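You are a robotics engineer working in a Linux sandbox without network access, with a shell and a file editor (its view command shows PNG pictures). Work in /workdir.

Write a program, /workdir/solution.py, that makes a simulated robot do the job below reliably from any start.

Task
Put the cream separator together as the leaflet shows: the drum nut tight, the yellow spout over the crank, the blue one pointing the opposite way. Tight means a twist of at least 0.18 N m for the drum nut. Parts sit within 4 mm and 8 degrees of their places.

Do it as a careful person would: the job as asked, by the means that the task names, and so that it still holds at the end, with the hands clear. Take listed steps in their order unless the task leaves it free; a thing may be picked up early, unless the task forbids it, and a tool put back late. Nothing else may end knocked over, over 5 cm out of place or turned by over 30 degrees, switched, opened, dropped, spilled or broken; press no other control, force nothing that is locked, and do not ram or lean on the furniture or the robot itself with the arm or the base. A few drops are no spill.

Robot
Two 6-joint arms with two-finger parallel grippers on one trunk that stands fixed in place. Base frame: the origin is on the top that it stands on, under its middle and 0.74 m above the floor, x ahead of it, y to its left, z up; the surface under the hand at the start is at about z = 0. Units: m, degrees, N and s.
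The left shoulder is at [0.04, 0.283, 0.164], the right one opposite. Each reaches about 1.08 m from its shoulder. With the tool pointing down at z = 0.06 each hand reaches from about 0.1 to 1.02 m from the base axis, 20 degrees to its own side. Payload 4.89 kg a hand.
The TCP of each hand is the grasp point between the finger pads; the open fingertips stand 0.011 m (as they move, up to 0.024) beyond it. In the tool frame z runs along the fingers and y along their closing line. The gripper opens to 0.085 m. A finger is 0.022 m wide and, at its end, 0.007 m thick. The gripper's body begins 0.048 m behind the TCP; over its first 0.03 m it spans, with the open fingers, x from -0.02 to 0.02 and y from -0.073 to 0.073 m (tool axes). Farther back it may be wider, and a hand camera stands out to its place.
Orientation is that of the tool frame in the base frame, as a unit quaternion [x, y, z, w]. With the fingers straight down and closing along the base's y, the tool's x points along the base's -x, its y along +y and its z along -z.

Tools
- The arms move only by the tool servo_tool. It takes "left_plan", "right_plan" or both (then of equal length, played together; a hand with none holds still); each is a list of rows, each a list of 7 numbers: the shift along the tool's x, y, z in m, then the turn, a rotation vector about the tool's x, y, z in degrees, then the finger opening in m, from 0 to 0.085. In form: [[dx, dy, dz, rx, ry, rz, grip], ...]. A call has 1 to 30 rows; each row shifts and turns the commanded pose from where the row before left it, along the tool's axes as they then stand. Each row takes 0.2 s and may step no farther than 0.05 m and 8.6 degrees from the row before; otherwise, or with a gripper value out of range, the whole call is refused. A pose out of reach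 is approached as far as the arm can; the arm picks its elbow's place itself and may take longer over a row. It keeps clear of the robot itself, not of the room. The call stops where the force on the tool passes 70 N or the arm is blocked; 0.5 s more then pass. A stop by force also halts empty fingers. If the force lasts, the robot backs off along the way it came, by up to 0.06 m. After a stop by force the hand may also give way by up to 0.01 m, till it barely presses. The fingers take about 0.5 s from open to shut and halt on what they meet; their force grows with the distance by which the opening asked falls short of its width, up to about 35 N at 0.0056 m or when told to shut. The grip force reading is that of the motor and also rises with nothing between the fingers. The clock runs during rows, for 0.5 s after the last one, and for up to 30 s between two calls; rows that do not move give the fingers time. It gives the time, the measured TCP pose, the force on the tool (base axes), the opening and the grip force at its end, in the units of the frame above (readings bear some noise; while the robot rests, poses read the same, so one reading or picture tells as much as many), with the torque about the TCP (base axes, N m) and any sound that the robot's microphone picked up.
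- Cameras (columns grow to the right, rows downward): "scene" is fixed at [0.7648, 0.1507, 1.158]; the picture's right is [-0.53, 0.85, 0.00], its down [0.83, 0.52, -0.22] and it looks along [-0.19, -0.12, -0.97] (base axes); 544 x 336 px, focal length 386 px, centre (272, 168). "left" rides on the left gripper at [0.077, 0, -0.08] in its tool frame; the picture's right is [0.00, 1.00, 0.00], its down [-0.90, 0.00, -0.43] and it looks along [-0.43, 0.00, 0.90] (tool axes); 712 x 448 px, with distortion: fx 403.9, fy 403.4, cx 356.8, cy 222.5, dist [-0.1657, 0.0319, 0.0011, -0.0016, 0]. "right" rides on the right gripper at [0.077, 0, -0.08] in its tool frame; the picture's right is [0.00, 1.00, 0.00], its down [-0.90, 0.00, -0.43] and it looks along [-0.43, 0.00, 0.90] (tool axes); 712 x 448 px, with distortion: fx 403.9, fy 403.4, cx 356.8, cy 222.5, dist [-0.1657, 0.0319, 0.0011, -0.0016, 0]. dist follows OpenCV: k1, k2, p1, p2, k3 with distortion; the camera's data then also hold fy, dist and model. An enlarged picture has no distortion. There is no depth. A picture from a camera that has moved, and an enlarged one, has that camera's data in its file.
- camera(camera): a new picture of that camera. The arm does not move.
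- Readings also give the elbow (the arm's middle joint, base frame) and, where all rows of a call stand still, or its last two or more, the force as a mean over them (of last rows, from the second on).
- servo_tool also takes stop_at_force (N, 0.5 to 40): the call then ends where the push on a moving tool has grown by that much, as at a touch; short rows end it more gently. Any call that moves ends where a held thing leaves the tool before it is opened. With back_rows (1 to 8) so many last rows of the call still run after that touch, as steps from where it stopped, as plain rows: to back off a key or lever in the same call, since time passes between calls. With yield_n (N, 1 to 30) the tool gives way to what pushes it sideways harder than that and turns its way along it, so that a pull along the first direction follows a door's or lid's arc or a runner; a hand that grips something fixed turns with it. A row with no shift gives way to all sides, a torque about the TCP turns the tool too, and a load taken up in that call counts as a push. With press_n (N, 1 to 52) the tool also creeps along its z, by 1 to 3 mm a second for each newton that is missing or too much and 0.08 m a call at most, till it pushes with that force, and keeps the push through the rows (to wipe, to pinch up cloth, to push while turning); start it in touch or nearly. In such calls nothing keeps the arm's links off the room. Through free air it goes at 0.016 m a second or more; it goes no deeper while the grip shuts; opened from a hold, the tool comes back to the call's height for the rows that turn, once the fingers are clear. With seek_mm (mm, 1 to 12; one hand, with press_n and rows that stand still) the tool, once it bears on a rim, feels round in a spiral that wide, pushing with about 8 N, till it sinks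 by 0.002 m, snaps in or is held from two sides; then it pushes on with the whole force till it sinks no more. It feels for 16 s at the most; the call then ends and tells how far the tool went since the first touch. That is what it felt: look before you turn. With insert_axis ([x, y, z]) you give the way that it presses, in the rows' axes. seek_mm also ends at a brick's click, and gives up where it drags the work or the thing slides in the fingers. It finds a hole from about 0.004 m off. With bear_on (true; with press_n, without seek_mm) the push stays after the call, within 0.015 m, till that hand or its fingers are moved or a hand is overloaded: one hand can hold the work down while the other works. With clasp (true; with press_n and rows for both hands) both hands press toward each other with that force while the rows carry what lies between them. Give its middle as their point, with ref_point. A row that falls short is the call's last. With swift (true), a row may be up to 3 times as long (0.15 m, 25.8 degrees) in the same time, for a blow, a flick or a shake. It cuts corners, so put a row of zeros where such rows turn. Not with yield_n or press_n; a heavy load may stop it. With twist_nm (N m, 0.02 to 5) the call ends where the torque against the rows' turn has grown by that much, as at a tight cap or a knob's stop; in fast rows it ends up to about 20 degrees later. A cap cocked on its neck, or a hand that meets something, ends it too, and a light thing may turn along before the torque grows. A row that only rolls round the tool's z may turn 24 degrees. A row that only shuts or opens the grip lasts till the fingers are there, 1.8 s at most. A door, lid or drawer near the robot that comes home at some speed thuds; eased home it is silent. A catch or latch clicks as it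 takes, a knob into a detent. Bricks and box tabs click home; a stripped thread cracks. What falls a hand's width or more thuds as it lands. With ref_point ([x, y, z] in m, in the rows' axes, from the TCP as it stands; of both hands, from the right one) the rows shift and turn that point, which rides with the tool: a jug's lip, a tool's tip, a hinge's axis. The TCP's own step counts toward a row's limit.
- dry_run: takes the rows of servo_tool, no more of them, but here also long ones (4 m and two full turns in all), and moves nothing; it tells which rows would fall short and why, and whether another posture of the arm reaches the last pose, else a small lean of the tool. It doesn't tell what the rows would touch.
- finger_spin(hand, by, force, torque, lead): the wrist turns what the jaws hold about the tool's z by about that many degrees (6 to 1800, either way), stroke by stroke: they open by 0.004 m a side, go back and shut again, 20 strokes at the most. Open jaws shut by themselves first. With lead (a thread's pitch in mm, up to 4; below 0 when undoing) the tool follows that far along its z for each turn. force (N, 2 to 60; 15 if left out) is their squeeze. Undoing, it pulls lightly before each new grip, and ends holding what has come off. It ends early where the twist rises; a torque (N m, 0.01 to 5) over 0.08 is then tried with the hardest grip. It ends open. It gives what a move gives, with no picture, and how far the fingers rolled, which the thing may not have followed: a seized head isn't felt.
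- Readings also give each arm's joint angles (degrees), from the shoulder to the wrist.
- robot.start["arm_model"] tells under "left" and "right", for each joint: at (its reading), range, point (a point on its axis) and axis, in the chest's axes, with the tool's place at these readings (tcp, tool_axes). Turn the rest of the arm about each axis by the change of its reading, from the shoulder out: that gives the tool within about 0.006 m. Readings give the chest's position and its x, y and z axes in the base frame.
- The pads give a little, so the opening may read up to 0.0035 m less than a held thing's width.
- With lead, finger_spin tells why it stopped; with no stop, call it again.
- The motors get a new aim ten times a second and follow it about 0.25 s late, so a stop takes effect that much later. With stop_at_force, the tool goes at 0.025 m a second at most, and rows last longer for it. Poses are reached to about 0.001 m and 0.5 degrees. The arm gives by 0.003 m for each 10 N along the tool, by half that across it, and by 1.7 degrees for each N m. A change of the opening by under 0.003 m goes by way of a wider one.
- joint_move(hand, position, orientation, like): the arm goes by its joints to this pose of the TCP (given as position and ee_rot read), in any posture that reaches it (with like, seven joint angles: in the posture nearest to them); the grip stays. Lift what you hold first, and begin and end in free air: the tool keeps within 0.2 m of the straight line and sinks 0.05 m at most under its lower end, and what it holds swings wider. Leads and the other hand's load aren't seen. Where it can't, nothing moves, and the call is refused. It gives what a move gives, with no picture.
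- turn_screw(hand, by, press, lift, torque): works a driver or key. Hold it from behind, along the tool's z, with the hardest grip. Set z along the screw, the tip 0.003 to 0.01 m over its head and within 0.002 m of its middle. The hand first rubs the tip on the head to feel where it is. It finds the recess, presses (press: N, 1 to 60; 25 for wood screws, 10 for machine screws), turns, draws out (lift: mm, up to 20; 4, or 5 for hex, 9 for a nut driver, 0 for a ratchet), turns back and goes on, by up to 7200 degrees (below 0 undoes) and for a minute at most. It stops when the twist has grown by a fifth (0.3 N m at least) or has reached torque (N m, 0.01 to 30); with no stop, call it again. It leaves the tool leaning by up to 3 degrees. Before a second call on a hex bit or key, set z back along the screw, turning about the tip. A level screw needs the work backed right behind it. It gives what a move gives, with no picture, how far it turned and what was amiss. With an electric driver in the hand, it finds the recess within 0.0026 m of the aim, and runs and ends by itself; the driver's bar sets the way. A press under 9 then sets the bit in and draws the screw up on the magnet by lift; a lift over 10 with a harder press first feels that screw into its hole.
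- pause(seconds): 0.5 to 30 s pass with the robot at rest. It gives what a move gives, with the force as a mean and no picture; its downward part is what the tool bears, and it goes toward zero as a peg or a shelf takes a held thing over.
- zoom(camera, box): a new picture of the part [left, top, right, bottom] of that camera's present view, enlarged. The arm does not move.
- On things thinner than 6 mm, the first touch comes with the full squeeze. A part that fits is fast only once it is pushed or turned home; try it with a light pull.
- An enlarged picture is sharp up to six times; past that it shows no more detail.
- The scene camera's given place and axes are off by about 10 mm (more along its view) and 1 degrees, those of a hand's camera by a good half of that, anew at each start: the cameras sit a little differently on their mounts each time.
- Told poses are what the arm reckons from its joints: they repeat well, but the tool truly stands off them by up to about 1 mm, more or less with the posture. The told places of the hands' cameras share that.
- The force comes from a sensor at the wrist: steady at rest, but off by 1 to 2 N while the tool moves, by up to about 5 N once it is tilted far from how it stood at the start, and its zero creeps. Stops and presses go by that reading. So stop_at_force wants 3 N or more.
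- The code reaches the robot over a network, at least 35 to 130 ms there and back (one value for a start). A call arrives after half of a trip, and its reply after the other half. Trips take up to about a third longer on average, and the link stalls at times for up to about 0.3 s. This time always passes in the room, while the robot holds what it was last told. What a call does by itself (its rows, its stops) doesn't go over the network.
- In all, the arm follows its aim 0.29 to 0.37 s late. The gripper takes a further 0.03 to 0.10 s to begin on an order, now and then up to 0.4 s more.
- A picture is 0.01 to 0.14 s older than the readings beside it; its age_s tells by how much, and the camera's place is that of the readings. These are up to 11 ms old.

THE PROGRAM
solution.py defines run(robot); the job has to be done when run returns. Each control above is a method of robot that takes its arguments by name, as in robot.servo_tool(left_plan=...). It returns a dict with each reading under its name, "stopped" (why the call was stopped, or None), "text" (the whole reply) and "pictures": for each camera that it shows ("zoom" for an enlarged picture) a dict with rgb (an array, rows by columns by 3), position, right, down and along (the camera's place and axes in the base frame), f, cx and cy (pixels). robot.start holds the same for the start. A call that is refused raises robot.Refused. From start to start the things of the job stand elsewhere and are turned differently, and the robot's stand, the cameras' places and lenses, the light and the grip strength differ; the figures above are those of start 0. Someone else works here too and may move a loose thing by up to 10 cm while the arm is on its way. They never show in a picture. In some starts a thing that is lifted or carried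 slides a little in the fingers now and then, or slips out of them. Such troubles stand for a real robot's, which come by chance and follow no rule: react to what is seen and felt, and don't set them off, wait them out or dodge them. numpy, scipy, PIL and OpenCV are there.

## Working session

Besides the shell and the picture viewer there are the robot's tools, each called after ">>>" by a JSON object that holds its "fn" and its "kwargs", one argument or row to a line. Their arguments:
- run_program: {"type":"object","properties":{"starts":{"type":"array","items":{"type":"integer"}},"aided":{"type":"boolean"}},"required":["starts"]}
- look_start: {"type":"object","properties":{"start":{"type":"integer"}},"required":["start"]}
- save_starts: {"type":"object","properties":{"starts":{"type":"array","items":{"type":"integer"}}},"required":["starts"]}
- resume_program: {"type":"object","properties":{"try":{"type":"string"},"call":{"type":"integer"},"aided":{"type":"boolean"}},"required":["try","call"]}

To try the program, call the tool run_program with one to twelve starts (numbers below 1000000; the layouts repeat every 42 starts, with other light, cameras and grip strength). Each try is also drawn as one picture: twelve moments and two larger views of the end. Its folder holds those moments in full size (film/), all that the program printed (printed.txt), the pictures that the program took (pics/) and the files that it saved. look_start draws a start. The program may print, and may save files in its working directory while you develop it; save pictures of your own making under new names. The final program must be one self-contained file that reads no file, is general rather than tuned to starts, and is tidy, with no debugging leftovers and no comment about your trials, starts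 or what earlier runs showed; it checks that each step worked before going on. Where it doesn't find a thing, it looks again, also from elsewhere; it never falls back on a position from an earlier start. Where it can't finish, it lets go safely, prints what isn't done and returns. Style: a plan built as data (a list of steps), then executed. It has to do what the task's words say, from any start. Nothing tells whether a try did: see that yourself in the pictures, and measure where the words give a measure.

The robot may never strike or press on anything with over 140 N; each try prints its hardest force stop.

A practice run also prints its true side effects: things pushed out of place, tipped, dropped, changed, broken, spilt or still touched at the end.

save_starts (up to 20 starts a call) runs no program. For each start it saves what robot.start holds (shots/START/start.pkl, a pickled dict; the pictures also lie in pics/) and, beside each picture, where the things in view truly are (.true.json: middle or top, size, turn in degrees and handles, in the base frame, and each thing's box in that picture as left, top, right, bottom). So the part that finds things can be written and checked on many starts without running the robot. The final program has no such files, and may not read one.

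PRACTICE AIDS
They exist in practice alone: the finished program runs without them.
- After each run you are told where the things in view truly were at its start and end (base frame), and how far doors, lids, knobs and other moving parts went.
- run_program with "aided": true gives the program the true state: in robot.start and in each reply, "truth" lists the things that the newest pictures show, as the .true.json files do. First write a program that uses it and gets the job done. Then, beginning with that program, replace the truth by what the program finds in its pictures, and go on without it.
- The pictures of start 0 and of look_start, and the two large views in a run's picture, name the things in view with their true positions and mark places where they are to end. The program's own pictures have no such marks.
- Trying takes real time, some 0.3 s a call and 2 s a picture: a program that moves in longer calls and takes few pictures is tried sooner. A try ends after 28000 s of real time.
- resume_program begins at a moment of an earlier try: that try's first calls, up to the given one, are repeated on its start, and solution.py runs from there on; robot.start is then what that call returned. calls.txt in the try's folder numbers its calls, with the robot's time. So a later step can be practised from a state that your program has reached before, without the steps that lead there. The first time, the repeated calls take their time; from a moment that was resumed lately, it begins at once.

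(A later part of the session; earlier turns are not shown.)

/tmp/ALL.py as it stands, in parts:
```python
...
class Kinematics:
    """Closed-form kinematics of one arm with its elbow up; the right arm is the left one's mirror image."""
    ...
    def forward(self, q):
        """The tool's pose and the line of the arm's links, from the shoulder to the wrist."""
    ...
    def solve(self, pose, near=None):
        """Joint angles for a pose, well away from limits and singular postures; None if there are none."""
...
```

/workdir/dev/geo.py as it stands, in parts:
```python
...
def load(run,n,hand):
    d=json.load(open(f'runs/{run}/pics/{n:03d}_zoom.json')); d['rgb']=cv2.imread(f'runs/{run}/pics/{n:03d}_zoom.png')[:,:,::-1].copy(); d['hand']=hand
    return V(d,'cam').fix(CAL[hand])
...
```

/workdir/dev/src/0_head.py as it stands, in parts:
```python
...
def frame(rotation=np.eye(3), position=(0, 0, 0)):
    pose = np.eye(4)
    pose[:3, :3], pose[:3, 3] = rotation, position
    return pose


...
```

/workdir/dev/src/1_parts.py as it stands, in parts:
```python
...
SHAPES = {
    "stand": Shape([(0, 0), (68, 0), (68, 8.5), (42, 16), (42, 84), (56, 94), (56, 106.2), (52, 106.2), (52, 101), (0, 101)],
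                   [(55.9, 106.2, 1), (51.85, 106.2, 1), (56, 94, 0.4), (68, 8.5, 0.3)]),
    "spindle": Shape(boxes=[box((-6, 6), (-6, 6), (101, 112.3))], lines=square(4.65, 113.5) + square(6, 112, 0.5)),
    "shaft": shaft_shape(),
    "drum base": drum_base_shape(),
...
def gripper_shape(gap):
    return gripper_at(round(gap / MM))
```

```bash
cd /workdir; cat dev/e4.py; echo ------; cat dev/e5.py; echo ------; cat dev/t2.py; echo -----; cat dev/t8.py; echo ----; cat dev/t5.py
```

```text
CAMERA_MOUNT = frame(np.stack([Y, np.cross(heading(180, 64.5), Y), heading(180, 64.5)], 1), (0.0769, 0, -0.0803))
def tool_for(eye, target, azimuth, aside=0.):
    along = unit(np.array(target) - eye)
    d = unit(heading(azimuth) - along * (heading(azimuth) @ along))
    return frame(np.stack([np.cross(d, along), d, along], 1), eye) @ turn(Y, aside) @ inverse(CAMERA_MOUNT)
def run(robot):
    last = dict(robot.start)
    K = {h: Kinematics(h, robot.start['arm_model'][h], np.array(robot.start['chest position'])) for h in HANDS}
    def pose(h): return frame(Rotation.from_quat(last[h + '_ee_rot']).as_matrix(), last[h + '_position'])
    def path(h, T):
        A = pose(h); qa, qb = K[h].solve(A), K[h].solve(T)
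        n = int(max(np.linalg.norm(A[:3, 3] - T[:3, 3]) / .045, np.abs(qa - qb).max() / 7, np.linalg.norm(rotation_vector(inverse(A) @ T)) / 7)) + 1
        def P(t):
            p = between(A, T, t); p[:3, :3] = K[h].forward(qa + t * (qb - qa))[0][:3, :3]; return p
        while True:
            ps = [P(t) for t in np.linspace(0, 1, n + 1)]
            rows = [[*map(float, (inverse(a) @ b)[:3, 3]), *map(float, rotation_vector(inverse(a) @ b)), .085] for a, b in zip(ps, ps[1:])]
            if max(np.linalg.norm(r[3:6]) for r in rows) < 8.5: return rows
            n += 1
    still = [0, 0, 0, 0, 0, 0, .085]
    def go(**goal):
        rows = {h: path(h, T) for h, T in goal.items()}; n = max(map(len, rows.values())) + 2
        rows = {h: r + [still] * (n - len(r)) for h, r in rows.items()}
        for i in range(0, n, 30):
            last.update(robot.servo_tool(**{h + '_plan': r[i:i + 30] for h, r in rows.items()}))
        print([(np.round((pose(h) - T)[:3, 3] * 1000, 1).tolist(), np.round(rotation_vector(inverse(T) @ pose(h)), 2).tolist()) for h, T in goal.items()], last['stopped'])
    for x in (.40, .60):
        go(left=shift([x, .25, .39]) @ DOWN, right=shift([x, -.25, .39]) @ DOWN)
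        for h in HANDS:
            for b in ([0, 0, 400, 252], [312, 0, 712, 252]): robot.zoom(camera=h, box=b)
    st = [t for t in robot.start['truth'] if t['name'] == 'separator stand'][0]
    S = np.array([*st['centre'][:2], .12])
    park = {'left': shift([.5, .48, .39]) @ DOWN, 'right': shift([.5, -.48, .39]) @ DOWN}
    go(**park)
    for h, sg in (('left', 1), ('right', -1)):
        for az, el, dist in ((-90 * sg, 52, .24), (0, 65, .23), (85 * sg, 70, .23)):
            go(**{h: tool_for(S + dist * heading(az + 180, el), S, az)})
            w = int(404 * .075 / dist); robot.zoom(camera=h, box=[int(356 - w * 1.59), 215 - w, int(356 + w * 1.59), 215 + w])
        go(**{h: park[h]})
    if st['centre'][1] > 0.03:
        go(left=shift([.55, .15, .39]) @ DOWN)
        go(right=tool_for(np.array([.5, -.2, .42]), [.5, .15, .48], -90) if 0 else shift([.5, -.15, .40]) @ turn(Z, 90) @ turn(Y, -70) @ DOWN)
        robot.zoom(camera='right', box=[0, 0, 712, 448])
        go(left=shift([.55, .15, .39]) @ turn(Z, 90) @ DOWN)
        robot.zoom(camera='right', box=[0, 0, 712, 448])
------
def run(robot):
    last = dict(robot.start)
    K = {h: Kinematics(h, robot.start['arm_model'][h], np.array(robot.start['chest position'])) for h in HANDS}
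    def pose(h): return frame(Rotation.from_quat(last[h + '_ee_rot']).as_matrix(), last[h + '_position'])
    cmd = {h: pose(h) for h in HANDS}
    still = [0, 0, 0, 0, 0, 0, .085]
    def go(h, T, **kw):
        A = cmd[h]
        n = int(max(np.linalg.norm(A[:3, 3] - T[:3, 3]) / .045, np.linalg.norm(rotation_vector(inverse(A) @ T)) / 7)) + 1
        ps = [between(A, T, t) for t in np.linspace(0, 1, n + 1)]
        rows = [[*map(float, (inverse(a) @ b)[:3, 3]), *map(float, rotation_vector(inverse(a) @ b)), .085] for a, b in zip(ps, ps[1:])]
        last.update(robot.servo_tool(**{h + '_plan': rows}, **kw)); cmd[h] = T
        e = lambda: (np.round((pose(h) - T)[:3, 3] * 1000, 1).tolist(), np.round(rotation_vector(inverse(T) @ pose(h)), 1).tolist())
        a = e(); last.update(robot.pause(seconds=.5)); b = e()
        r = robot.zoom(camera='scene', box=[0, 0, 544, 336])
        lf = [t for t in r['truth'] if 'leaflet' in t['name']]
        print(h, T[:3, 3].round(2), last[h + '_joint angles'][:2], a, b[0], last['stopped'], [(t['centre'], t['yaw'], t['tilt']) for t in lf])
    th = {t['name']: t for t in robot.start['truth']}
    if th['separator stand']['centre'][1] > 0:
        h = 'left'; L = [(.74, .34, .3), (.74, .34, .2), (.74, .34, .09), (.74, .34, .3), (.48, .47, .3), (.48, .47, .14), (.65, .42, .07), (.65, .18, .12), (.5, .3, .35)]
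    else:
        h = 'right'; L = [(.74, -.41, .3), (.74, -.41, .2), (.74, -.41, .06), (.74, -.41, .3), (.58, -.51, .3), (.58, -.51, .08), (.58, -.32, .1), (.68, -.08, .2), (.68, -.08, .06), (.68, -.2, .35)]
    for p in L: go(h, shift(p) @ DOWN)
------
exec(open('/workdir/dev/ld.py').read())
out={}
for st in (3,4,9,13):
    V,cams,T,L=load_views(f'007_start{st}'); V=V[:14]
    for h in HANDS:
        t0=time.time(); vs=[v for v in V if v.hand==h]
        stand=Thing('stand',SHAPES['stand'],shift([0,0,BOARD_TOP]))
        sc,stand=max((scan(stand.at(shift([x,y,BOARD_TOP])),vs[:4],.06,.004) for x in (.42,.54) for y in (-.12,0,.12)),key=lambda r:r[0])
        vs=[v for v in vs if v.shows(stand.middle)]
        s=calibrate(cams[h],stand,vs); d=inverse(CAMERA_MOUNT)@cams[h].mount
        print(st,h,desc(stand.pose),rotation_vector(d),d[:3,3]*1000,np.array([likeness(stand,[v])[0] for v in vs]),round(time.time()-t0,1))
    out[st]=({h:cams[h].mount for h in HANDS},stand.pose)
    vs=[v for v in V if v.shows(stand.middle)]
    def ev(kind,yaw):
        r,sh=likeness(Thing(kind,SHAPES[kind],stand.pose@turn(Z,yaw)),vs,[stand]); return round(float((r-.15)*sh),2),yaw
    y=max(ev('spindle',yaw) for yaw in range(0,90,3)); print(y,T['separator stand']['yaw'],[max(ev('shaft',y[1]+k*90+d) for d in (-2,-1,0,1,2)) for k in range(4)])
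    # board
    t0=time.time(); B=Thing('board',BOARD); sv=V[:8]
    R=sorted((scan(B.at(shift([.55,0,0])@turn(Z,yaw)),sv,.12,.004) for yaw in np.arange(-4,4.1,1)),key=lambda r:-r[0])
    print('board',[(round(float(s),2),desc(t.pose)) for s,t in R[:2]],T['separator board']['centre'],T['separator board']['yaw'],time.time()-t0)
    B=R[0][1]; fit([B],sv,B.pose,(.02,.02,1),(4,4,.2),reaches=(7,5,3,2)); print(desc(B.pose),likeness(B,sv))
    out[st]+=(B.pose,)
    for v in sv:
        P,px,n,w=v.sight(B); 
        if len(P)==0: continue
        o,c=v.nearest_edges(px,n,8); loc=carry(inverse(B.pose),P); Q=v.project(P+.001*unit(np.where(np.abs(np.abs(loc[:,:1])-.165)<1e-4,loc*[1,0,0],loc*[0,1,0]))@B.pose[:3,:3].T); mm=o/((Q-px)*n).sum(1)
        print("   ",[(k,round(float(np.median(mm[m&(c>.3)])),1)) for k,m in (("near",loc[:,0]<-.1649),("far",loc[:,0]>.1649),("L",loc[:,1]>.4099),("R",loc[:,1]<-.4099)) if (m&(c>.3)).sum()>4],end="")
    print()
pickle.dump(out,open('/tmp/cal.pkl','wb'))
-----
exec(open('/workdir/dev/ld.py').read())
C=pickle.load(open('/tmp/cal.pkl','rb'))
names={'drum base':'drum base','cone disc':'disc','drum hood':'hood','skim milk spout':'blue spout','cream spout':'yellow spout','float chamber':'chamber','milk float':'float','separator milk bowl':'bowl','separator crank':'crank','drum nut':'nut'}
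for st in map(int,sys.argv[1:]):
    V,cams,T,L=load_views(f'007_start{st}'); V=V[:8]
    for h in HANDS: cams[h].mount=C[st][0][h]
    b=Bench(); b.tower=[Thing('stand',SHAPES['stand'],C[st][1])]; t0=time.time()
    sc=b.find_frame(V); lf=T['cream separator leaflet']
    print('==',st,desc(b.board.pose),'leaflet',desc(b.fixtures[0].pose@shift([-.0965,0,0])),lf['centre'],lf['yaw'],round(time.time()-t0,1))
    tr=[(names[t['name']],np.array(t['centre']),t) for t in T.values() if t['name'] in names]; o=''
    for n in ('bowl','blue spout','yellow spout','chamber','hood','drum base','disc','disc','disc','disc','float','crank','nut'):
        t0=time.time(); p=Thing(n,SHAPES[n.split()[-1] if 'spout' in n else n]); b.loose.append(p); ns=0; t1=time.time()-t0
        b.search(p,V); s=b.score
        if p.pose is None: o+=' | %s MISSING %.2f'%(n,s); continue
        c=min([r for r in tr if r[0]==n],key=lambda r:np.linalg.norm(r[1]-p.middle)); mid=(p.skin.min(0)+p.skin.max(0))/2
        o+=' | %s %.2f d%.0f t%.0f/%d %d %.1fs'%(n,s,np.linalg.norm(c[1]-mid)*1000,tilt_of(p.pose),c[2]['tilt'],ns,time.time()-t0-t1)
        if n in('crank',): o+=str(np.mean([v.colour(p.skin) for v in V if v.shows(p.middle)],0))
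    print(o)
----
exec(open('/workdir/dev/ld.py').read())
S=pickle.load(open('runs/005_start0/shots.pkl','rb'))
CAL={'left':np.array([7.94,-2.42,-12.27,-2.93,-1.26,1.82])/1000,'right':np.array([2.04,-3.91,-8.06,2.83,2.1,3.66])/1000}
cams={h:Camera(CAMERA_MOUNT@twist(CAL[h])) for h in HANDS}
def view(i):
    d=S[i]; v=View(d,cams[d['hand']],d['poses'][d['hand']][0],d['gap'][d['hand']]); return v
def held(kind,name,ids,holder,base,spin=range(0,1)):
    vs=[view(i) for i in ids]
    # express every view in the holder's tool frame
    for v,i in zip(vs,ids):
        p,R=S[i]['poses'][holder]; H=frame(R,p)
        if S[i]['hand']==holder: H=v.tool
        v.tool=inverse(H)@v.tool; v.fingers.pose=v.tool
    grip=Thing('g',gripper_shape(S[ids[0]]['gap'][holder]),np.eye(4))
    c=[t for t in S[ids[0]]['truth'] if t['name']==name][0]; p,R=S[ids[0]]['poses'][holder]
    c0=carry(inverse(frame(R,p)),c['centre']); sh=SHAPES[kind]; best=[]
    bb=(sh.skin.min(0)+sh.skin.max(0))/2
    for yaw in spin:
      for a in (-8,-4,0,4,8):
        for b in (-8,-4,0,4,8):
            Rr=turn(X,a)@turn(Y,b)@turn(Z,yaw)@base; Rr[:3,3]=c0-carry(Rr,bb)
            best.append(scan(Thing(kind,sh,Rr),vs,.004,.001,[grip],axes=(X,Y,Z)))
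    s,t=max(best,key=lambda r:r[0]); fit([t],vs,shift(t.middle),(5,5,5),(3,3,3),[grip],reaches=(8,6,4,3,3))
    print(kind,round(s,2),desc(DOWN@t.pose),np.array([likeness(t,[v],[grip])[0] for v in vs]))
    return [overlay(v,[t],[grip]) for v in vs]
if __name__=='__main__':
    ims=[]
    for k in sys.argv[1:]:
        if k=='crank': ims+=held('crank','separator crank',range(52,56),'right',DOWN@turn(X,90),range(0,360,90))
        if k=='spout': ims+=held('spout','skim milk spout',range(40,44),'right',DOWN,range(0,360,90))
        if k=='bowl': ims+=held('bowl','separator milk bowl',range(32,36),'left',DOWN)
        if k=='chamber': ims+=held('chamber','float chamber',range(36,40),'right',DOWN)
        if k=='base': ims+=held('drum base','drum base',range(20,24),'left',DOWN,range(0,90,10))
        if k=='disc': ims+=held('disc','cone disc',range(28,32),'left',DOWN)
        if k=='nut': ims+=held('nut','drum nut',range(48,52),'right',DOWN)
        if k=='float': ims+=held('float','milk float',range(44,48),'right',DOWN)
    sheet(ims,4,scale=.69)
```

```bash
cd /workdir; python3 tab.py | head -70; ls runs/007_start3 runs/007_start3/pics runs/005_start0
```

```text
0 st(0.49,-0.06,z14,89) base(0.69,0.37,z0,-64) hood(0.50,0.13,z14,92) blue(0.43,-0.26,z14,-91) yel(0.57,-0.35,z14,-88) ch(0.65,-0.18,z14,-96) fl(0.66,-0.46,z14,0) bowl(0.46,0.35,z14,-68) crank(0.64,-0.06,z14,89) nut(0.55,-0.48,z0,-4) board(0.54,-0.06,z0,89) leaf(0.21,-0.14,z0,98)
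1 st(0.43,-0.03,z14,-90) base(0.48,0.10,z14,156) hood(0.38,0.14,z14,-26) blue(0.42,-0.26,z14,-90) yel(0.52,-0.35,z14,90) ch(0.66,-0.20,z14,10) fl(0.63,-0.46,z14,-72) bowl(0.41,0.31,z14,180) crank(0.63,-0.06,z14,90) nut(0.60,-0.38,z14,63) board(0.52,-0.05,z0,90) leaf(0.21,-0.14,z0,91)
2 st(0.48,0.01,z14,91) base(0.50,0.13,z14,89) hood(0.39,0.16,z14,-44) blue(0.42,-0.19,z14,-89) yel(0.53,-0.29,z14,91) ch(0.67,-0.12,z14,-5) fl(0.68,-0.23,z14,33) bowl(0.47,0.34,z14,165) crank(0.63,0.01,z14,91) nut(0.69,-0.36,z14,24) board(0.52,0.01,z0,91) leaf(0.21,-0.11,z0,95)
3 st(0.54,0.05,z14,89) base(0.56,0.18,z14,102) hood(0.74,0.34,z14,-68) blue(0.47,-0.15,z14,-91) yel(0.57,-0.25,z14,89) ch(0.72,-0.10,z14,-14) fl(0.73,-0.35,z14,66) bowl(0.48,0.47,z-12,119) crank(0.68,0.05,z14,89) nut(0.76,0.01,z0,-22) board(0.58,0.05,z0,89) leaf(0.24,0.08,z0,102)
4 st(0.48,0.02,z14,-23) base(0.72,0.07,z14,-175) hood(0.54,0.17,z14,-86) blue(0.46,-0.20,z14,-90) yel(0.56,-0.30,z14,90) ch(0.65,-0.16,z14,90) fl(0.68,-0.46,z0,-55) bowl(0.38,0.35,z-5,85) crank(0.67,-0.00,z14,90) nut(0.46,-0.35,z14,-162) board(0.56,-0.00,z0,90) leaf(0.26,-0.04,z0,89)
5 st(0.48,0.08,z14,-9) base(0.56,0.50,z0,92) hood(0.66,0.23,z14,2) blue(0.42,-0.15,z14,-90) yel(0.52,-0.25,z14,90) ch(0.58,-0.09,z14,-84) fl(0.70,-0.34,z-5,132) bowl(0.36,0.39,z14,-168) crank(0.63,0.05,z14,90) nut(0.68,-0.24,z14,174) board(0.52,0.05,z0,90) leaf(0.20,0.04,z0,98)
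6 st(0.48,-0.05,z14,90) base(0.50,0.08,z14,146) hood(0.37,0.12,z14,3) blue(0.42,-0.25,z14,-90) yel(0.52,-0.35,z14,90) ch(0.61,-0.21,z14,90) fl(0.41,-0.39,z14,-44) bowl(0.39,0.30,z14,-4) crank(0.63,-0.05,z14,90) nut(0.70,-0.32,z-2,104) board(0.52,-0.05,z0,90)
7 st(0.49,-0.02,z14,90) base(0.68,0.25,z14,-160) hood(0.69,0.11,z14,-178) blue(0.43,-0.23,z14,-90) yel(0.53,-0.33,z14,90) ch(0.62,-0.18,z14,90) fl(0.57,-0.49,z0,-56) bowl(0.35,0.29,z-9,-72) crank(0.64,-0.03,z14,90) nut(0.71,-0.10,z0,-170) board(0.53,-0.02,z0,90) leaf(0.21,-0.14,z0,89)
8 st(0.44,-0.05,z14,-2) base(0.51,0.09,z14,57) hood(0.52,0.35,z0,-179) blue(0.42,-0.30,z14,-90) yel(0.52,-0.40,z14,90) ch(0.63,-0.22,z14,-76) fl(0.43,-0.47,z14,-70) bowl(0.39,0.25,z14,172) crank(0.63,-0.10,z14,90) nut(0.61,-0.54,z0,-111) board(0.52,-0.10,z0,90) leaf(0.18,-0.11,z0,96)
9 st(0.53,-0.01,z14,89) base(0.74,0.26,z14,150) hood(0.50,0.15,z14,-155) blue(0.47,-0.21,z14,-91) yel(0.56,-0.31,z14,89) ch(0.65,-0.17,z14,89) fl(0.74,-0.28,z-4,155) bowl(0.40,0.36,z-10,105) crank(0.68,-0.01,z14,89) nut(0.74,-0.34,z-3,109) board(0.57,-0.01,z0,89) leaf(0.24,-0.09,z0,87)
10 st(0.48,-0.06,z14,-5) base(0.72,0.19,z14,31) hood(0.53,0.21,z14,109) blue(0.46,-0.29,z14,-91) yel(0.56,-0.39,z14,89) ch(0.64,-0.25,z14,89) fl(0.70,-0.38,z14,168) bowl(0.48,0.34,z-5,92) crank(0.67,-0.09,z14,89) nut(0.70,-0.45,z14,-46) board(0.56,-0.09,z0,89) leaf(0.25,-0.05,z0,93)
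11 st(0.48,0.01,z14,92) base(0.67,0.23,z14,-42) hood(0.39,0.17,z14,92) blue(0.43,-0.19,z14,-88) yel(0.53,-0.29,z14,92) ch(0.63,-0.10,z14,-83) fl(0.62,-0.37,z14,-95) bowl(0.41,0.32,z14,4) crank(0.62,0.02,z14,92) nut(0.60,-0.45,z0,-35) board(0.52,0.01,z0,92) leaf(0.21,-0.03,z0,90)
12 st(0.54,0.01,z14,90) base(0.43,0.25,z14,108) hood(0.42,0.12,z14,-87) blue(0.47,-0.19,z14,-90) yel(0.58,-0.29,z14,90) ch(0.66,-0.15,z14,90) fl(0.67,-0.45,z0,-56) bowl(0.51,0.37,z14,-92) crank(0.68,0.01,z14,90) nut(0.74,-0.30,z14,87) board(0.57,0.01,z0,90)
13 st(0.47,-0.09,z14,6) base(0.73,0.03,z14,15) hood(0.54,0.11,z14,-135) blue(0.48,-0.29,z14,-89) yel(0.57,-0.45,z14,-179) ch(0.66,-0.24,z14,91) fl(0.72,-0.50,z-3,-100) bowl(0.49,0.35,z-7,-73) crank(0.68,-0.08,z14,91) nut(0.71,-0.41,z14,18) board(0.57,-0.08,z0,91)
14 st(0.50,-0.04,z14,-106) base(0.55,0.34,z14,-73) hood(0.43,0.15,z14,-178) blue(0.47,-0.23,z14,-91) yel(0.56,-0.33,z14,89) ch(0.71,-0.15,z14,166) fl(0.69,-0.36,z14,134) bowl(0.40,0.34,z-9,-168) crank(0.68,-0.03,z14,89) nut(0.63,-0.45,z0,146) board(0.57,-0.03,z0,89) leaf(0.23,-0.04,z0,81)
15 st(0.53,0.01,z14,89) base(0.74,0.39,z14,-63) hood(0.46,0.16,z14,-144) blue(0.47,-0.19,z14,-91) yel(0.57,-0.29,z14,89) ch(0.66,-0.15,z14,89) fl(0.72,-0.28,z14,141) bowl(0.49,0.29,z14,-5) crank(0.68,0.01,z14,89) nut(0.70,-0.40,z14,-177) board(0.57,0.01,z0,89) leaf(0.24,-0.04,z0,83)
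16 st(0.54,-0.08,z14,89) base(0.55,0.10,z14,174) hood(0.47,0.13,z14,82) blue(0.48,-0.28,z14,-91) yel(0.58,-0.51,z14,-77) ch(0.69,-0.22,z14,84) fl(0.59,-0.32,z14,127) bowl(0.48,0.28,z14,-163) crank(0.68,-0.08,z14,89) nut(0.74,-0.41,z14,90) board(0.58,-0.08,z0,89) leaf(0.23,-0.16,z0,89)
17 st(0.53,0.05,z14,90) base(0.56,0.17,z14,-88) hood(0.45,0.21,z14,90) blue(0.47,-0.15,z14,-90) yel(0.57,-0.25,z14,90) ch(0.66,-0.11,z14,90) fl(0.75,-0.35,z-2,-174) bowl(0.48,0.47,z-12,-153) crank(0.68,0.05,z14,90) nut(0.67,-0.41,z0,105) board(0.57,0.05,z0,90) leaf(0.25,-0.01,z0,82)
18 st(0.54,-0.06,z14,90) base(0.73,0.07,z14,96) hood(0.42,0.01,z14,-84) blue(0.48,-0.27,z14,-90) yel(0.58,-0.36,z14,90) ch(0.67,-0.22,z14,90) fl(0.69,-0.49,z-4,-14) bowl(0.45,0.30,z14,-170) crank(0.69,-0.06,z14,90) nut(0.76,-0.19,z0,48) board(0.58,-0.06,z0,90) leaf(0.27,-0.06,z0,88)
19 st(0.48,-0.01,z14,99) base(0.50,0.13,z14,89) hood(0.41,0.13,z14,89) blue(0.42,-0.24,z14,-91) yel(0.59,-0.31,z14,95) ch(0.65,-0.14,z14,88) fl(0.54,-0.17,z14,-79) bowl(0.40,0.28,z14,13) crank(0.64,-0.04,z14,89) nut(0.70,-0.45,z-4,-58) board(0.53,-0.04,z0,89) leaf(0.20,-0.13,z0,96)
42 st(0.49,-0.06,z14,89) base(0.69,0.37,z0,-64) hood(0.50,0.13,z14,92) blue(0.43,-0.26,z14,-91) yel(0.57,-0.35,z14,-88) ch(0.65,-0.18,z14,-96) fl(0.66,-0.46,z14,0) bowl(0.46,0.35,z14,-68) crank(0.64,-0.06,z14,89) nut(0.55,-0.48,z0,-4) board(0.54,-0.06,z0,89) leaf(0.21,-0.14,z0,98)
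43 st(0.43,-0.03,z14,-90) base(0.48,0.10,z14,156) hood(0.38,0.14,z14,-26) blue(0.42,-0.26,z14,-90) yel(0.52,-0.35,z14,90) ch(0.66,-0.20,z14,10) fl(0.63,-0.46,z14,-72) bowl(0.41,0.31,z14,180) crank(0.63,-0.06,z14,90) nut(0.60,-0.38,z14,63) board(0.52,-0.05,z0,90) leaf(0.21,-0.14,z0,91)
44 st(0.48,0.01,z14,91) base(0.50,0.13,z14,89) hood(0.39,0.16,z14,-44) blue(0.42,-0.19,z14,-89) yel(0.53,-0.29,z14,91) ch(0.67,-0.12,z14,-5) fl(0.68,-0.23,z14,33) bowl(0.47,0.34,z14,165) crank(0.63,0.01,z14,91) nut(0.69,-0.36,z14,24) board(0.52,0.01,z0,91) leaf(0.21,-0.11,z0,95)
{'separator stand': {((0.139, 0.136, 0.113), 0)}, 'drum base': {((0.058, 0.058, 0.081), 0)}, 'cone disc': {((0.048, 0.048, 0.018), 0)}, 'drum hood': {((0.058, 0.058, 0.044), 0)}, 'skim milk spout': {((0.182, 0.112, 0.038), 0)}, 'cream spout': {((0.182, 0.112, 0.038), 0)}, 'float chamber': {((0.112, 0.112, 0.056), 0)}, 'milk float': {((0.038, 0.038, 0.028), 0), ((0.038, 0.038, 0.028), 34), ((0.038, 0.038, 0.028), 33), ((0.038, 0.038, 0.028), 39), ((0.038, 0.038, 0.028), 32)}, 'separator milk bowl': {((0.14, 0.14, 0.064), 14), ((0.14, 0.14, 0.064), 13), ((0.14, 0.14, 0.064), 16), ((0.14, 0.14, 0.064), 0), ((0.14, 0.14, 0.064), 12), ((0.14, 0.14, 0.064), 15)}, 'separator crank': {((0.057, 0.019, 0.062), 90)}, 'drum nut': {((0.028, 0.028, 0.014), 42), ((0.028, 0.028, 0.014), 34), ((0.028, 0.028, 0.014), 0), ((0.028, 0.028, 0.014), 40)}, 'separator board': {((0.82, 0.33, 0.038), 0)}, 'cream separator leaflet': {((0.42, 0.193, 0.265), 0)}}
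0 [0.5171, 0.2166, 0.4175] [0.5177, -0.2154, 0.3828] [0.0, 0.0, 0.164] [0.7648 0.1507 1.158 ] 403.9 (448, 712, 3) [-0.1657  0.0319  0.0011 -0.0016  0.    ]
1 [0.513, 0.2271, 0.3648] [0.504, -0.2457, 0.3187] [0.0, -0.0, 0.164] [0.9216 0.1332 1.1155] 403.9 (448, 712, 3) [-0.1657  0.0319  0.0011 -0.0016  0.    ]
2 [0.5066, 0.2398, 0.3127] [0.5393, -0.1549, 0.3396] [-0.0001, -0.0001, 0.1639] [ 1.2337 -0.4658  0.6827] 403.9 (448, 712, 3) [-0.1657  0.0319  0.0011 -0.0016  0.    ]
3 [0.4864, 0.2799, 0.3639] [0.465, -0.0941, 0.3916] [0.0001, 0.0001, 0.1641] [0.9724 0.1858 1.1498] 403.9 (448, 712, 3) [-0.1657  0.0319  0.0011 -0.0016  0.    ]
4 [0.507, 0.2405, 0.391] [0.5344, -0.1716, 0.322] [0.0, -0.0001, 0.1639] [0.8636 0.1421 1.1644] 403.9 (448, 712, 3) [-0.1657  0.0319  0.0011 -0.0016  0.    ]
5 [0.3892, 0.2713, 0.3539] [0.5385, -0.1558, 0.34] [0.0001, -0.0001, 0.164] [0.7714 0.2533 1.1476] 403.9 (448, 712, 3) [-0.1657  0.0319  0.0011 -0.0016  0.    ]
6 [0.5055, 0.2431, 0.3902] [0.5056, -0.244, 0.3896] [0.0, 0.0001, 0.1642] [ 0.8053 -0.0226  1.1321] 403.9 (448, 712, 3) [-0.1657  0.0319  0.0011 -0.0016  0.    ]
7 [0.529, 0.1874, 0.3523] [0.4548, -0.1368, 0.4009] [-0.0, 0.0, 0.164] [ 0.8263 -0.0754  1.2045] 403.9 (448, 712, 3) [-0.1657  0.0319  0.0011 -0.0016  0.    ]
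8 [0.5945, 0.3202, 0.3404] [0.4501, -0.1513, 0.4181] [0.0002, -0.0, 0.1642] [ 0.9146 -0.1926  1.0972] 403.9 (448, 712, 3) [-0.1657  0.0319  0.0011 -0.0016  0.    ]
9 [0.5253, 0.1974, 0.3931] [0.515, -0.2234, 0.3627] [-0.0001, -0.0002, 0.1641] [0.859  0.1658 1.1464] 403.9 (448, 712, 3) [-0.1657  0.0319  0.0011 -0.0016  0.    ]
10 [0.4571, 0.1275, 0.3877] [0.5787, -0.2881, 0.376] [-0.0001, -0.0, 0.164] [ 0.8239 -0.0964  1.1499] 403.9 (448, 712, 3) [-0.1657  0.0319  0.0011 -0.0016  0.    ]
11 [0.4987, 0.2569, 0.3599] [0.5414, -0.1474, 0.3529] [-0.0002, 0.0001, 0.1639] [ 0.9997 -0.7027  0.7487] 403.9 (448, 712, 3) [-0.1657  0.0319  0.0011 -0.0016  0.    ]
12 [0.5436, 0.271, 0.3595] [0.5107, -0.231, 0.393] [0.0, -0.0, 0.164] [ 0.9354 -0.1375  1.1009] 403.9 (448, 712, 3) [-0.1657  0.0319  0.0011 -0.0016  0.    ]
13 [0.5205, 0.2098, 0.3698] [0.5391, -0.2758, 0.4094] [-0.0001, 0.0, 0.164] [ 0.8659 -0.3415  1.1305] 403.9 (448, 712, 3) [-0.1657  0.0319  0.0011 -0.0016  0.    ]
14 [0.5336, 0.2778, 0.4014] [0.509, -0.2355, 0.3756] [0.0001, -0.0001, 0.164] [ 0.8234 -0.0341  1.1884] 403.9 (448, 712, 3) [-0.1657  0.0319  0.0011 -0.0016  0.    ]
15 [0.5043, 0.2456, 0.4075] [0.533, -0.1769, 0.3651] [-0.0, 0.0, 0.1639] [0.8511 0.0866 1.0981] 403.9 (448, 712, 3) [-0.1657  0.0319  0.0011 -0.0016  0.    ]
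16 [0.5584, 0.264, 0.335] [0.5159, -0.2196, 0.3893] [-0.0001, 0.0001, 0.1641] [ 0.8608 -0.928   0.7753] 403.9 (448, 712, 3) [-0.1657  0.0319  0.0011 -0.0016  0.    ]
17 [0.4818, 0.2875, 0.3954] [0.4669, -0.0851, 0.3634] [0.0001, -0.0001, 0.1639] [1.017  0.5096 1.0148] 403.9 (448, 712, 3) [-0.1657  0.0319  0.0011 -0.0016  0.    ]
18 [0.546, 0.1289, 0.324] [0.5095, -0.2353, 0.3797] [0.0, 0.0001, 0.1641] [ 0.9114 -0.0237  1.154 ] 403.9 (448, 712, 3) [-0.1657  0.0319  0.0011 -0.0016  0.    ]
19 [0.5589, 0.2926, 0.4118] [0.5293, -0.1862, 0.3497] [0.0001, 0.0001, 0.164] [ 0.8495 -0.2613  1.1102] 403.9 (448, 712, 3) [-0.1657  0.0319  0.0011 -0.0016  0.    ]
runs/005_start0:
calls.txt
film
film.png
pics
printed.txt
shots.pkl
solution.py

runs/007_start3:
calls.txt
film
film.png
log.pkl
pics
printed.txt
solution.py

runs/007_start3/pics:
000_left.json
000_left.png
000_right.json
000_right.png
000_scene.json
000_scene.png
002_zoom.json
002_zoom.png
003_zoom.json
003_zoom.png
004_zoom.json
004_zoom.png
005_zoom.json
005_zoom.png
007_zoom.json
007_zoom.png
008_zoom.json
008_zoom.png
009_zoom.json
009_zoom.png
010_zoom.json
010_zoom.png
014_zoom.json
014_zoom.png
017_zoom.json
017_zoom.png
019_zoom.json
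019_zoom.png
023_zoom.json
023_zoom.png
026_zoom.json
026_zoom.png
028_zoom.json
028_zoom.png
034_zoom.json
034_zoom.png
036_zoom.json
036_zoom.png
```

View /workdir/start0/pics/000_scene.png

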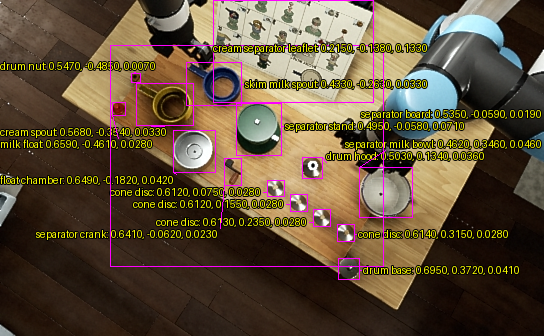

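```bash
cd /workdir; cat > /tmp/q.py <<'E'
exec(open('/workdir/dev/ld.py').read())
L=pickle.load(open('runs/007_start3/log.pkl','rb'))
s=L[0][2]; print(s['arm_model']['left']['range'], s['arm_model']['right']['range'])
K=Kinematics('right',s['arm_model']['right'],np.array(s['chest position'])); print(K.__dict__)
for n,k,r in L[1:]:
    if n=='zoom': p=r['pictures']['zoom']; print(k,p['f'],p['cx'],p['cy'])
    if n=='servo_tool':
        T=frame(Rotation.from_quat(r['right_ee_rot']).as_matrix(),r['right_position']); q=np.delete(r['right_joint angles'],2)
        print(q,K.solve(T),(K.forward(q)[0]-T)[:3,3]*1000)
print(L[1][2]['text'])
print({k:(v if k!='png' else 0) for k,v in s['pictures']['left'].items()})
print(len(gripper_shape(.04).skin),{k:len(v.skin) for k,v in SHAPES.items()})
E
python3 /tmp/q.py
```

```text
[[-170.0, 170.0], [-95.0, 112.0], [0.0, 0.0], [2.0, 164.0], [-66.0, 273.0], [-170.0, 170.0], [-175.0, 175.0]] [[-170.0, 170.0], [-95.0, 112.0], [0.0, 0.0], [2.0, 164.0], [-66.0, 273.0], [-170.0, 170.0], [-175.0, 175.0]]
{'mirror': array([[ 1.,  0.,  0.,  0.],
       [ 0., -1.,  0.,  0.],
       [ 0.,  0.,  1.,  0.],
       [ 0.,  0.,  0.,  1.]]), 'base': array([0.06, 0.42, 0.16]), 'upper': np.float64(0.42500143206104196), 'fore': np.float64(0.39202604501244914), 'shoulder_side': np.float64(-0.13802624773788252), 'elbow_side': np.float64(-0.006964877586096405), 'wrist_side': np.float64(-0.1339689144663522), 'wrist': np.float64(0.09997532000000003), 'tool': np.float64(0.24207132622994182), 'limits': array([[-170.,  170.],
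       [ -95.,  112.],
       [   2.,  164.],
       [ -66.,  273.],
       [-170.,  170.],
       [-175.,  175.]])}
[  6.  -17.9  98.6  80.6  90.    5.8] [  5.93 -17.97  98.6   80.63  90.     5.7 ] [-0.05  0.43 -0.46]
{'camera': 'left', 'box': [0, 0, 400, 252]} 590.7 640.5 399.8
{'camera': 'left', 'box': [312, 0, 712, 252]} 583.9 71.3 399.9
{'camera': 'right', 'box': [0, 0, 400, 252]} 590.7 640.5 399.8
{'camera': 'right', 'box': [312, 0, 712, 252]} 583.9 71.3 399.9
[ 3.8  8.2 74.7 83.  90.1  4.1] [ 3.79  8.24 74.75 82.98 90.11  4.13] [0.08 0.21 0.82]
{'camera': 'left', 'box': [0, 0, 400, 252]} 590.7 640.5 399.8
{'camera': 'left', 'box': [312, 0, 712, 252]} 583.9 71.3 399.9
{'camera': 'right', 'box': [0, 0, 400, 252]} 590.7 640.5 399.8
{'camera': 'right', 'box': [312, 0, 712, 252]} 583.9 71.3 399.9
[-25.5  -8.9  92.   83.1  89.8 -25.7] [-25.53  -8.91  92.01  83.1   89.74 -25.76] [ 0.   -0.    0.01]
[-25.5  -8.9  92.   83.1  89.8 -25.7] [-25.54  -8.93  92.01  83.09  89.74 -25.77] [ 0.1  -0.   -0.09]
{'camera': 'left', 'box': [155, 89, 556, 341]} 672.3 357.3 238.7
[-25.5  -8.9  92.   83.1  89.8 -25.7] [-25.54  -8.93  92.01  83.09  89.74 -25.77] [ 0.1  -0.   -0.09]
{'camera': 'left', 'box': [147, 84, 564, 346]} 642.9 357.0 238.3
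[-25.5  -8.9  92.   83.1  89.8 -25.7] [-25.53  -8.91  92.    83.09  89.74 -25.76] [ 0.   -0.   -0.09]
{'camera': 'left', 'box': [147, 84, 564, 346]} 642.9 357.0 238.3
[-25.5  -8.9  92.   83.1  89.8 -25.7] [-25.48  -8.94  92.03  83.15  89.85 -25.71] [ 0.1  -0.   -0.09]
[ 24.4  14.7  90.2 110.1  78.6 -64.7] [ 24.43  14.67  90.23 110.17  78.65 -64.72] [ 0.07 -0.05 -0.17]
{'camera': 'right', 'box': [155, 89, 556, 341]} 672.3 357.3 238.7
[34.1 21.7 78.5 99.8 89.7 33.8] [ 34.11  21.58  78.67 100.03  89.71  33.88] [ 0.18 -0.   -0.3 ]
{'camera': 'right', 'box': [147, 84, 564, 346]} 642.9 357.0 238.3
[ 32.1  22.9  77.3 102.3  85.1 117. ] [ 32.15  22.89  77.29 102.29  85.14 116.97] [ 0.38 -0.3  -0.18]
{'camera': 'right', 'box': [147, 84, 564, 346]} 642.9 357.0 238.3
[-25.7  -9.5  92.5  83.2  89.8 -25.6] [-25.77  -9.5   92.54  83.15  89.69 -25.65] [ 0.22 -0.06  0.43]
[-25.7  -9.5  92.5  83.2  89.8 -25.6] [-25.71  -9.51  92.56  83.21  89.8  -25.48] [ 0.22 -0.06  0.43]
[ -12.1   -7.4  105.2   68.2   23.2 -121.4] [ -12.13   -7.4   105.24   68.23   23.21 -121.4 ] [-0.09  0.26  0.26]
{'camera': 'right', 'box': [0, 0, 712, 448]} 327.3 353.6 224.2
[ -12.1   -7.4  105.2   68.2   23.2 -121.3] [ -12.15   -7.43  105.29   68.27   23.15 -121.33] [-0.09  0.26  0.26]
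{'camera': 'right', 'box': [0, 0, 712, 448]} 327.3 353.6 224.2
time_s: 1.9
left_position: [0.4001, 0.2498, 0.3898]
left_ee_rot: [0.0, 1.0, 0.0, 0.0]
left_contact_force: [0.2, -0.5, -0.3]
left_mean force: [0.18, -0.55, -0.35]
left_wrist_torque: [0.08, 0.01, -0.01]
left_finger_gap: 0.0853
left_grasp_force: 0.1
left_joint angles: [6.0, -17.9, 0.0, 98.6, 80.7, 90.0, 5.9]
left_elbow: [-0.0709, 0.4269, 0.5679]
right_position: [0.4, -0.2499, 0.3901]
right_ee_rot: [-0.002, 1.0, 0.0, 0.0]
right_contact_force: [0.2, 0.0, 0.0]
right_mean force: [0.04, -0.95, -0.33]
right_wrist_torque: [0.0, 0.03, 0.0]
right_finger_gap: 0.0853
right_grasp_force: 0.1
right_joint angles: [6.0, -17.9, 0.0, 98.6, 80.6, 90.0, 5.8]
right_elbow: [-0.0711, -0.4272, 0.5679]
left joints allow a turn about the tool's z of: [180.0, -170.0]
right joints allow a turn about the tool's z of: [170.0, -180.0]
chest position: [0.0001, 0.0001, 0.1641]
chest axes: [[1.0, 0.0, 0.0], [0.0, 1.0, 0.0], [0.0, 0.0, 1.0]]
{'position': array([0.41, 0.28, 0.44]), 'right': array([0., 1., 0.]), 'down': array([ 0.9 , -0.  ,  0.43]), 'along': array([ 0.43, -0.  , -0.9 ]), 'f': 403.9, 'cx': 356.8, 'cy': 222.5, 'fy': 403.4, 'dist': array([-0.17,  0.03,  0.  , -0.  ,  0.  ]), 'model': 'radial', 'age_s': 0.103, 'png': 0}
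2972 {'stand': 863, 'spindle': 82, 'shaft': 292, 'drum base': 624, 'disc': 120, 'hood': 264, 'nut': 144, 'spout': 1077, 'chamber': 916, 'float': 240, 'bowl': 986, 'crank': 528}
```

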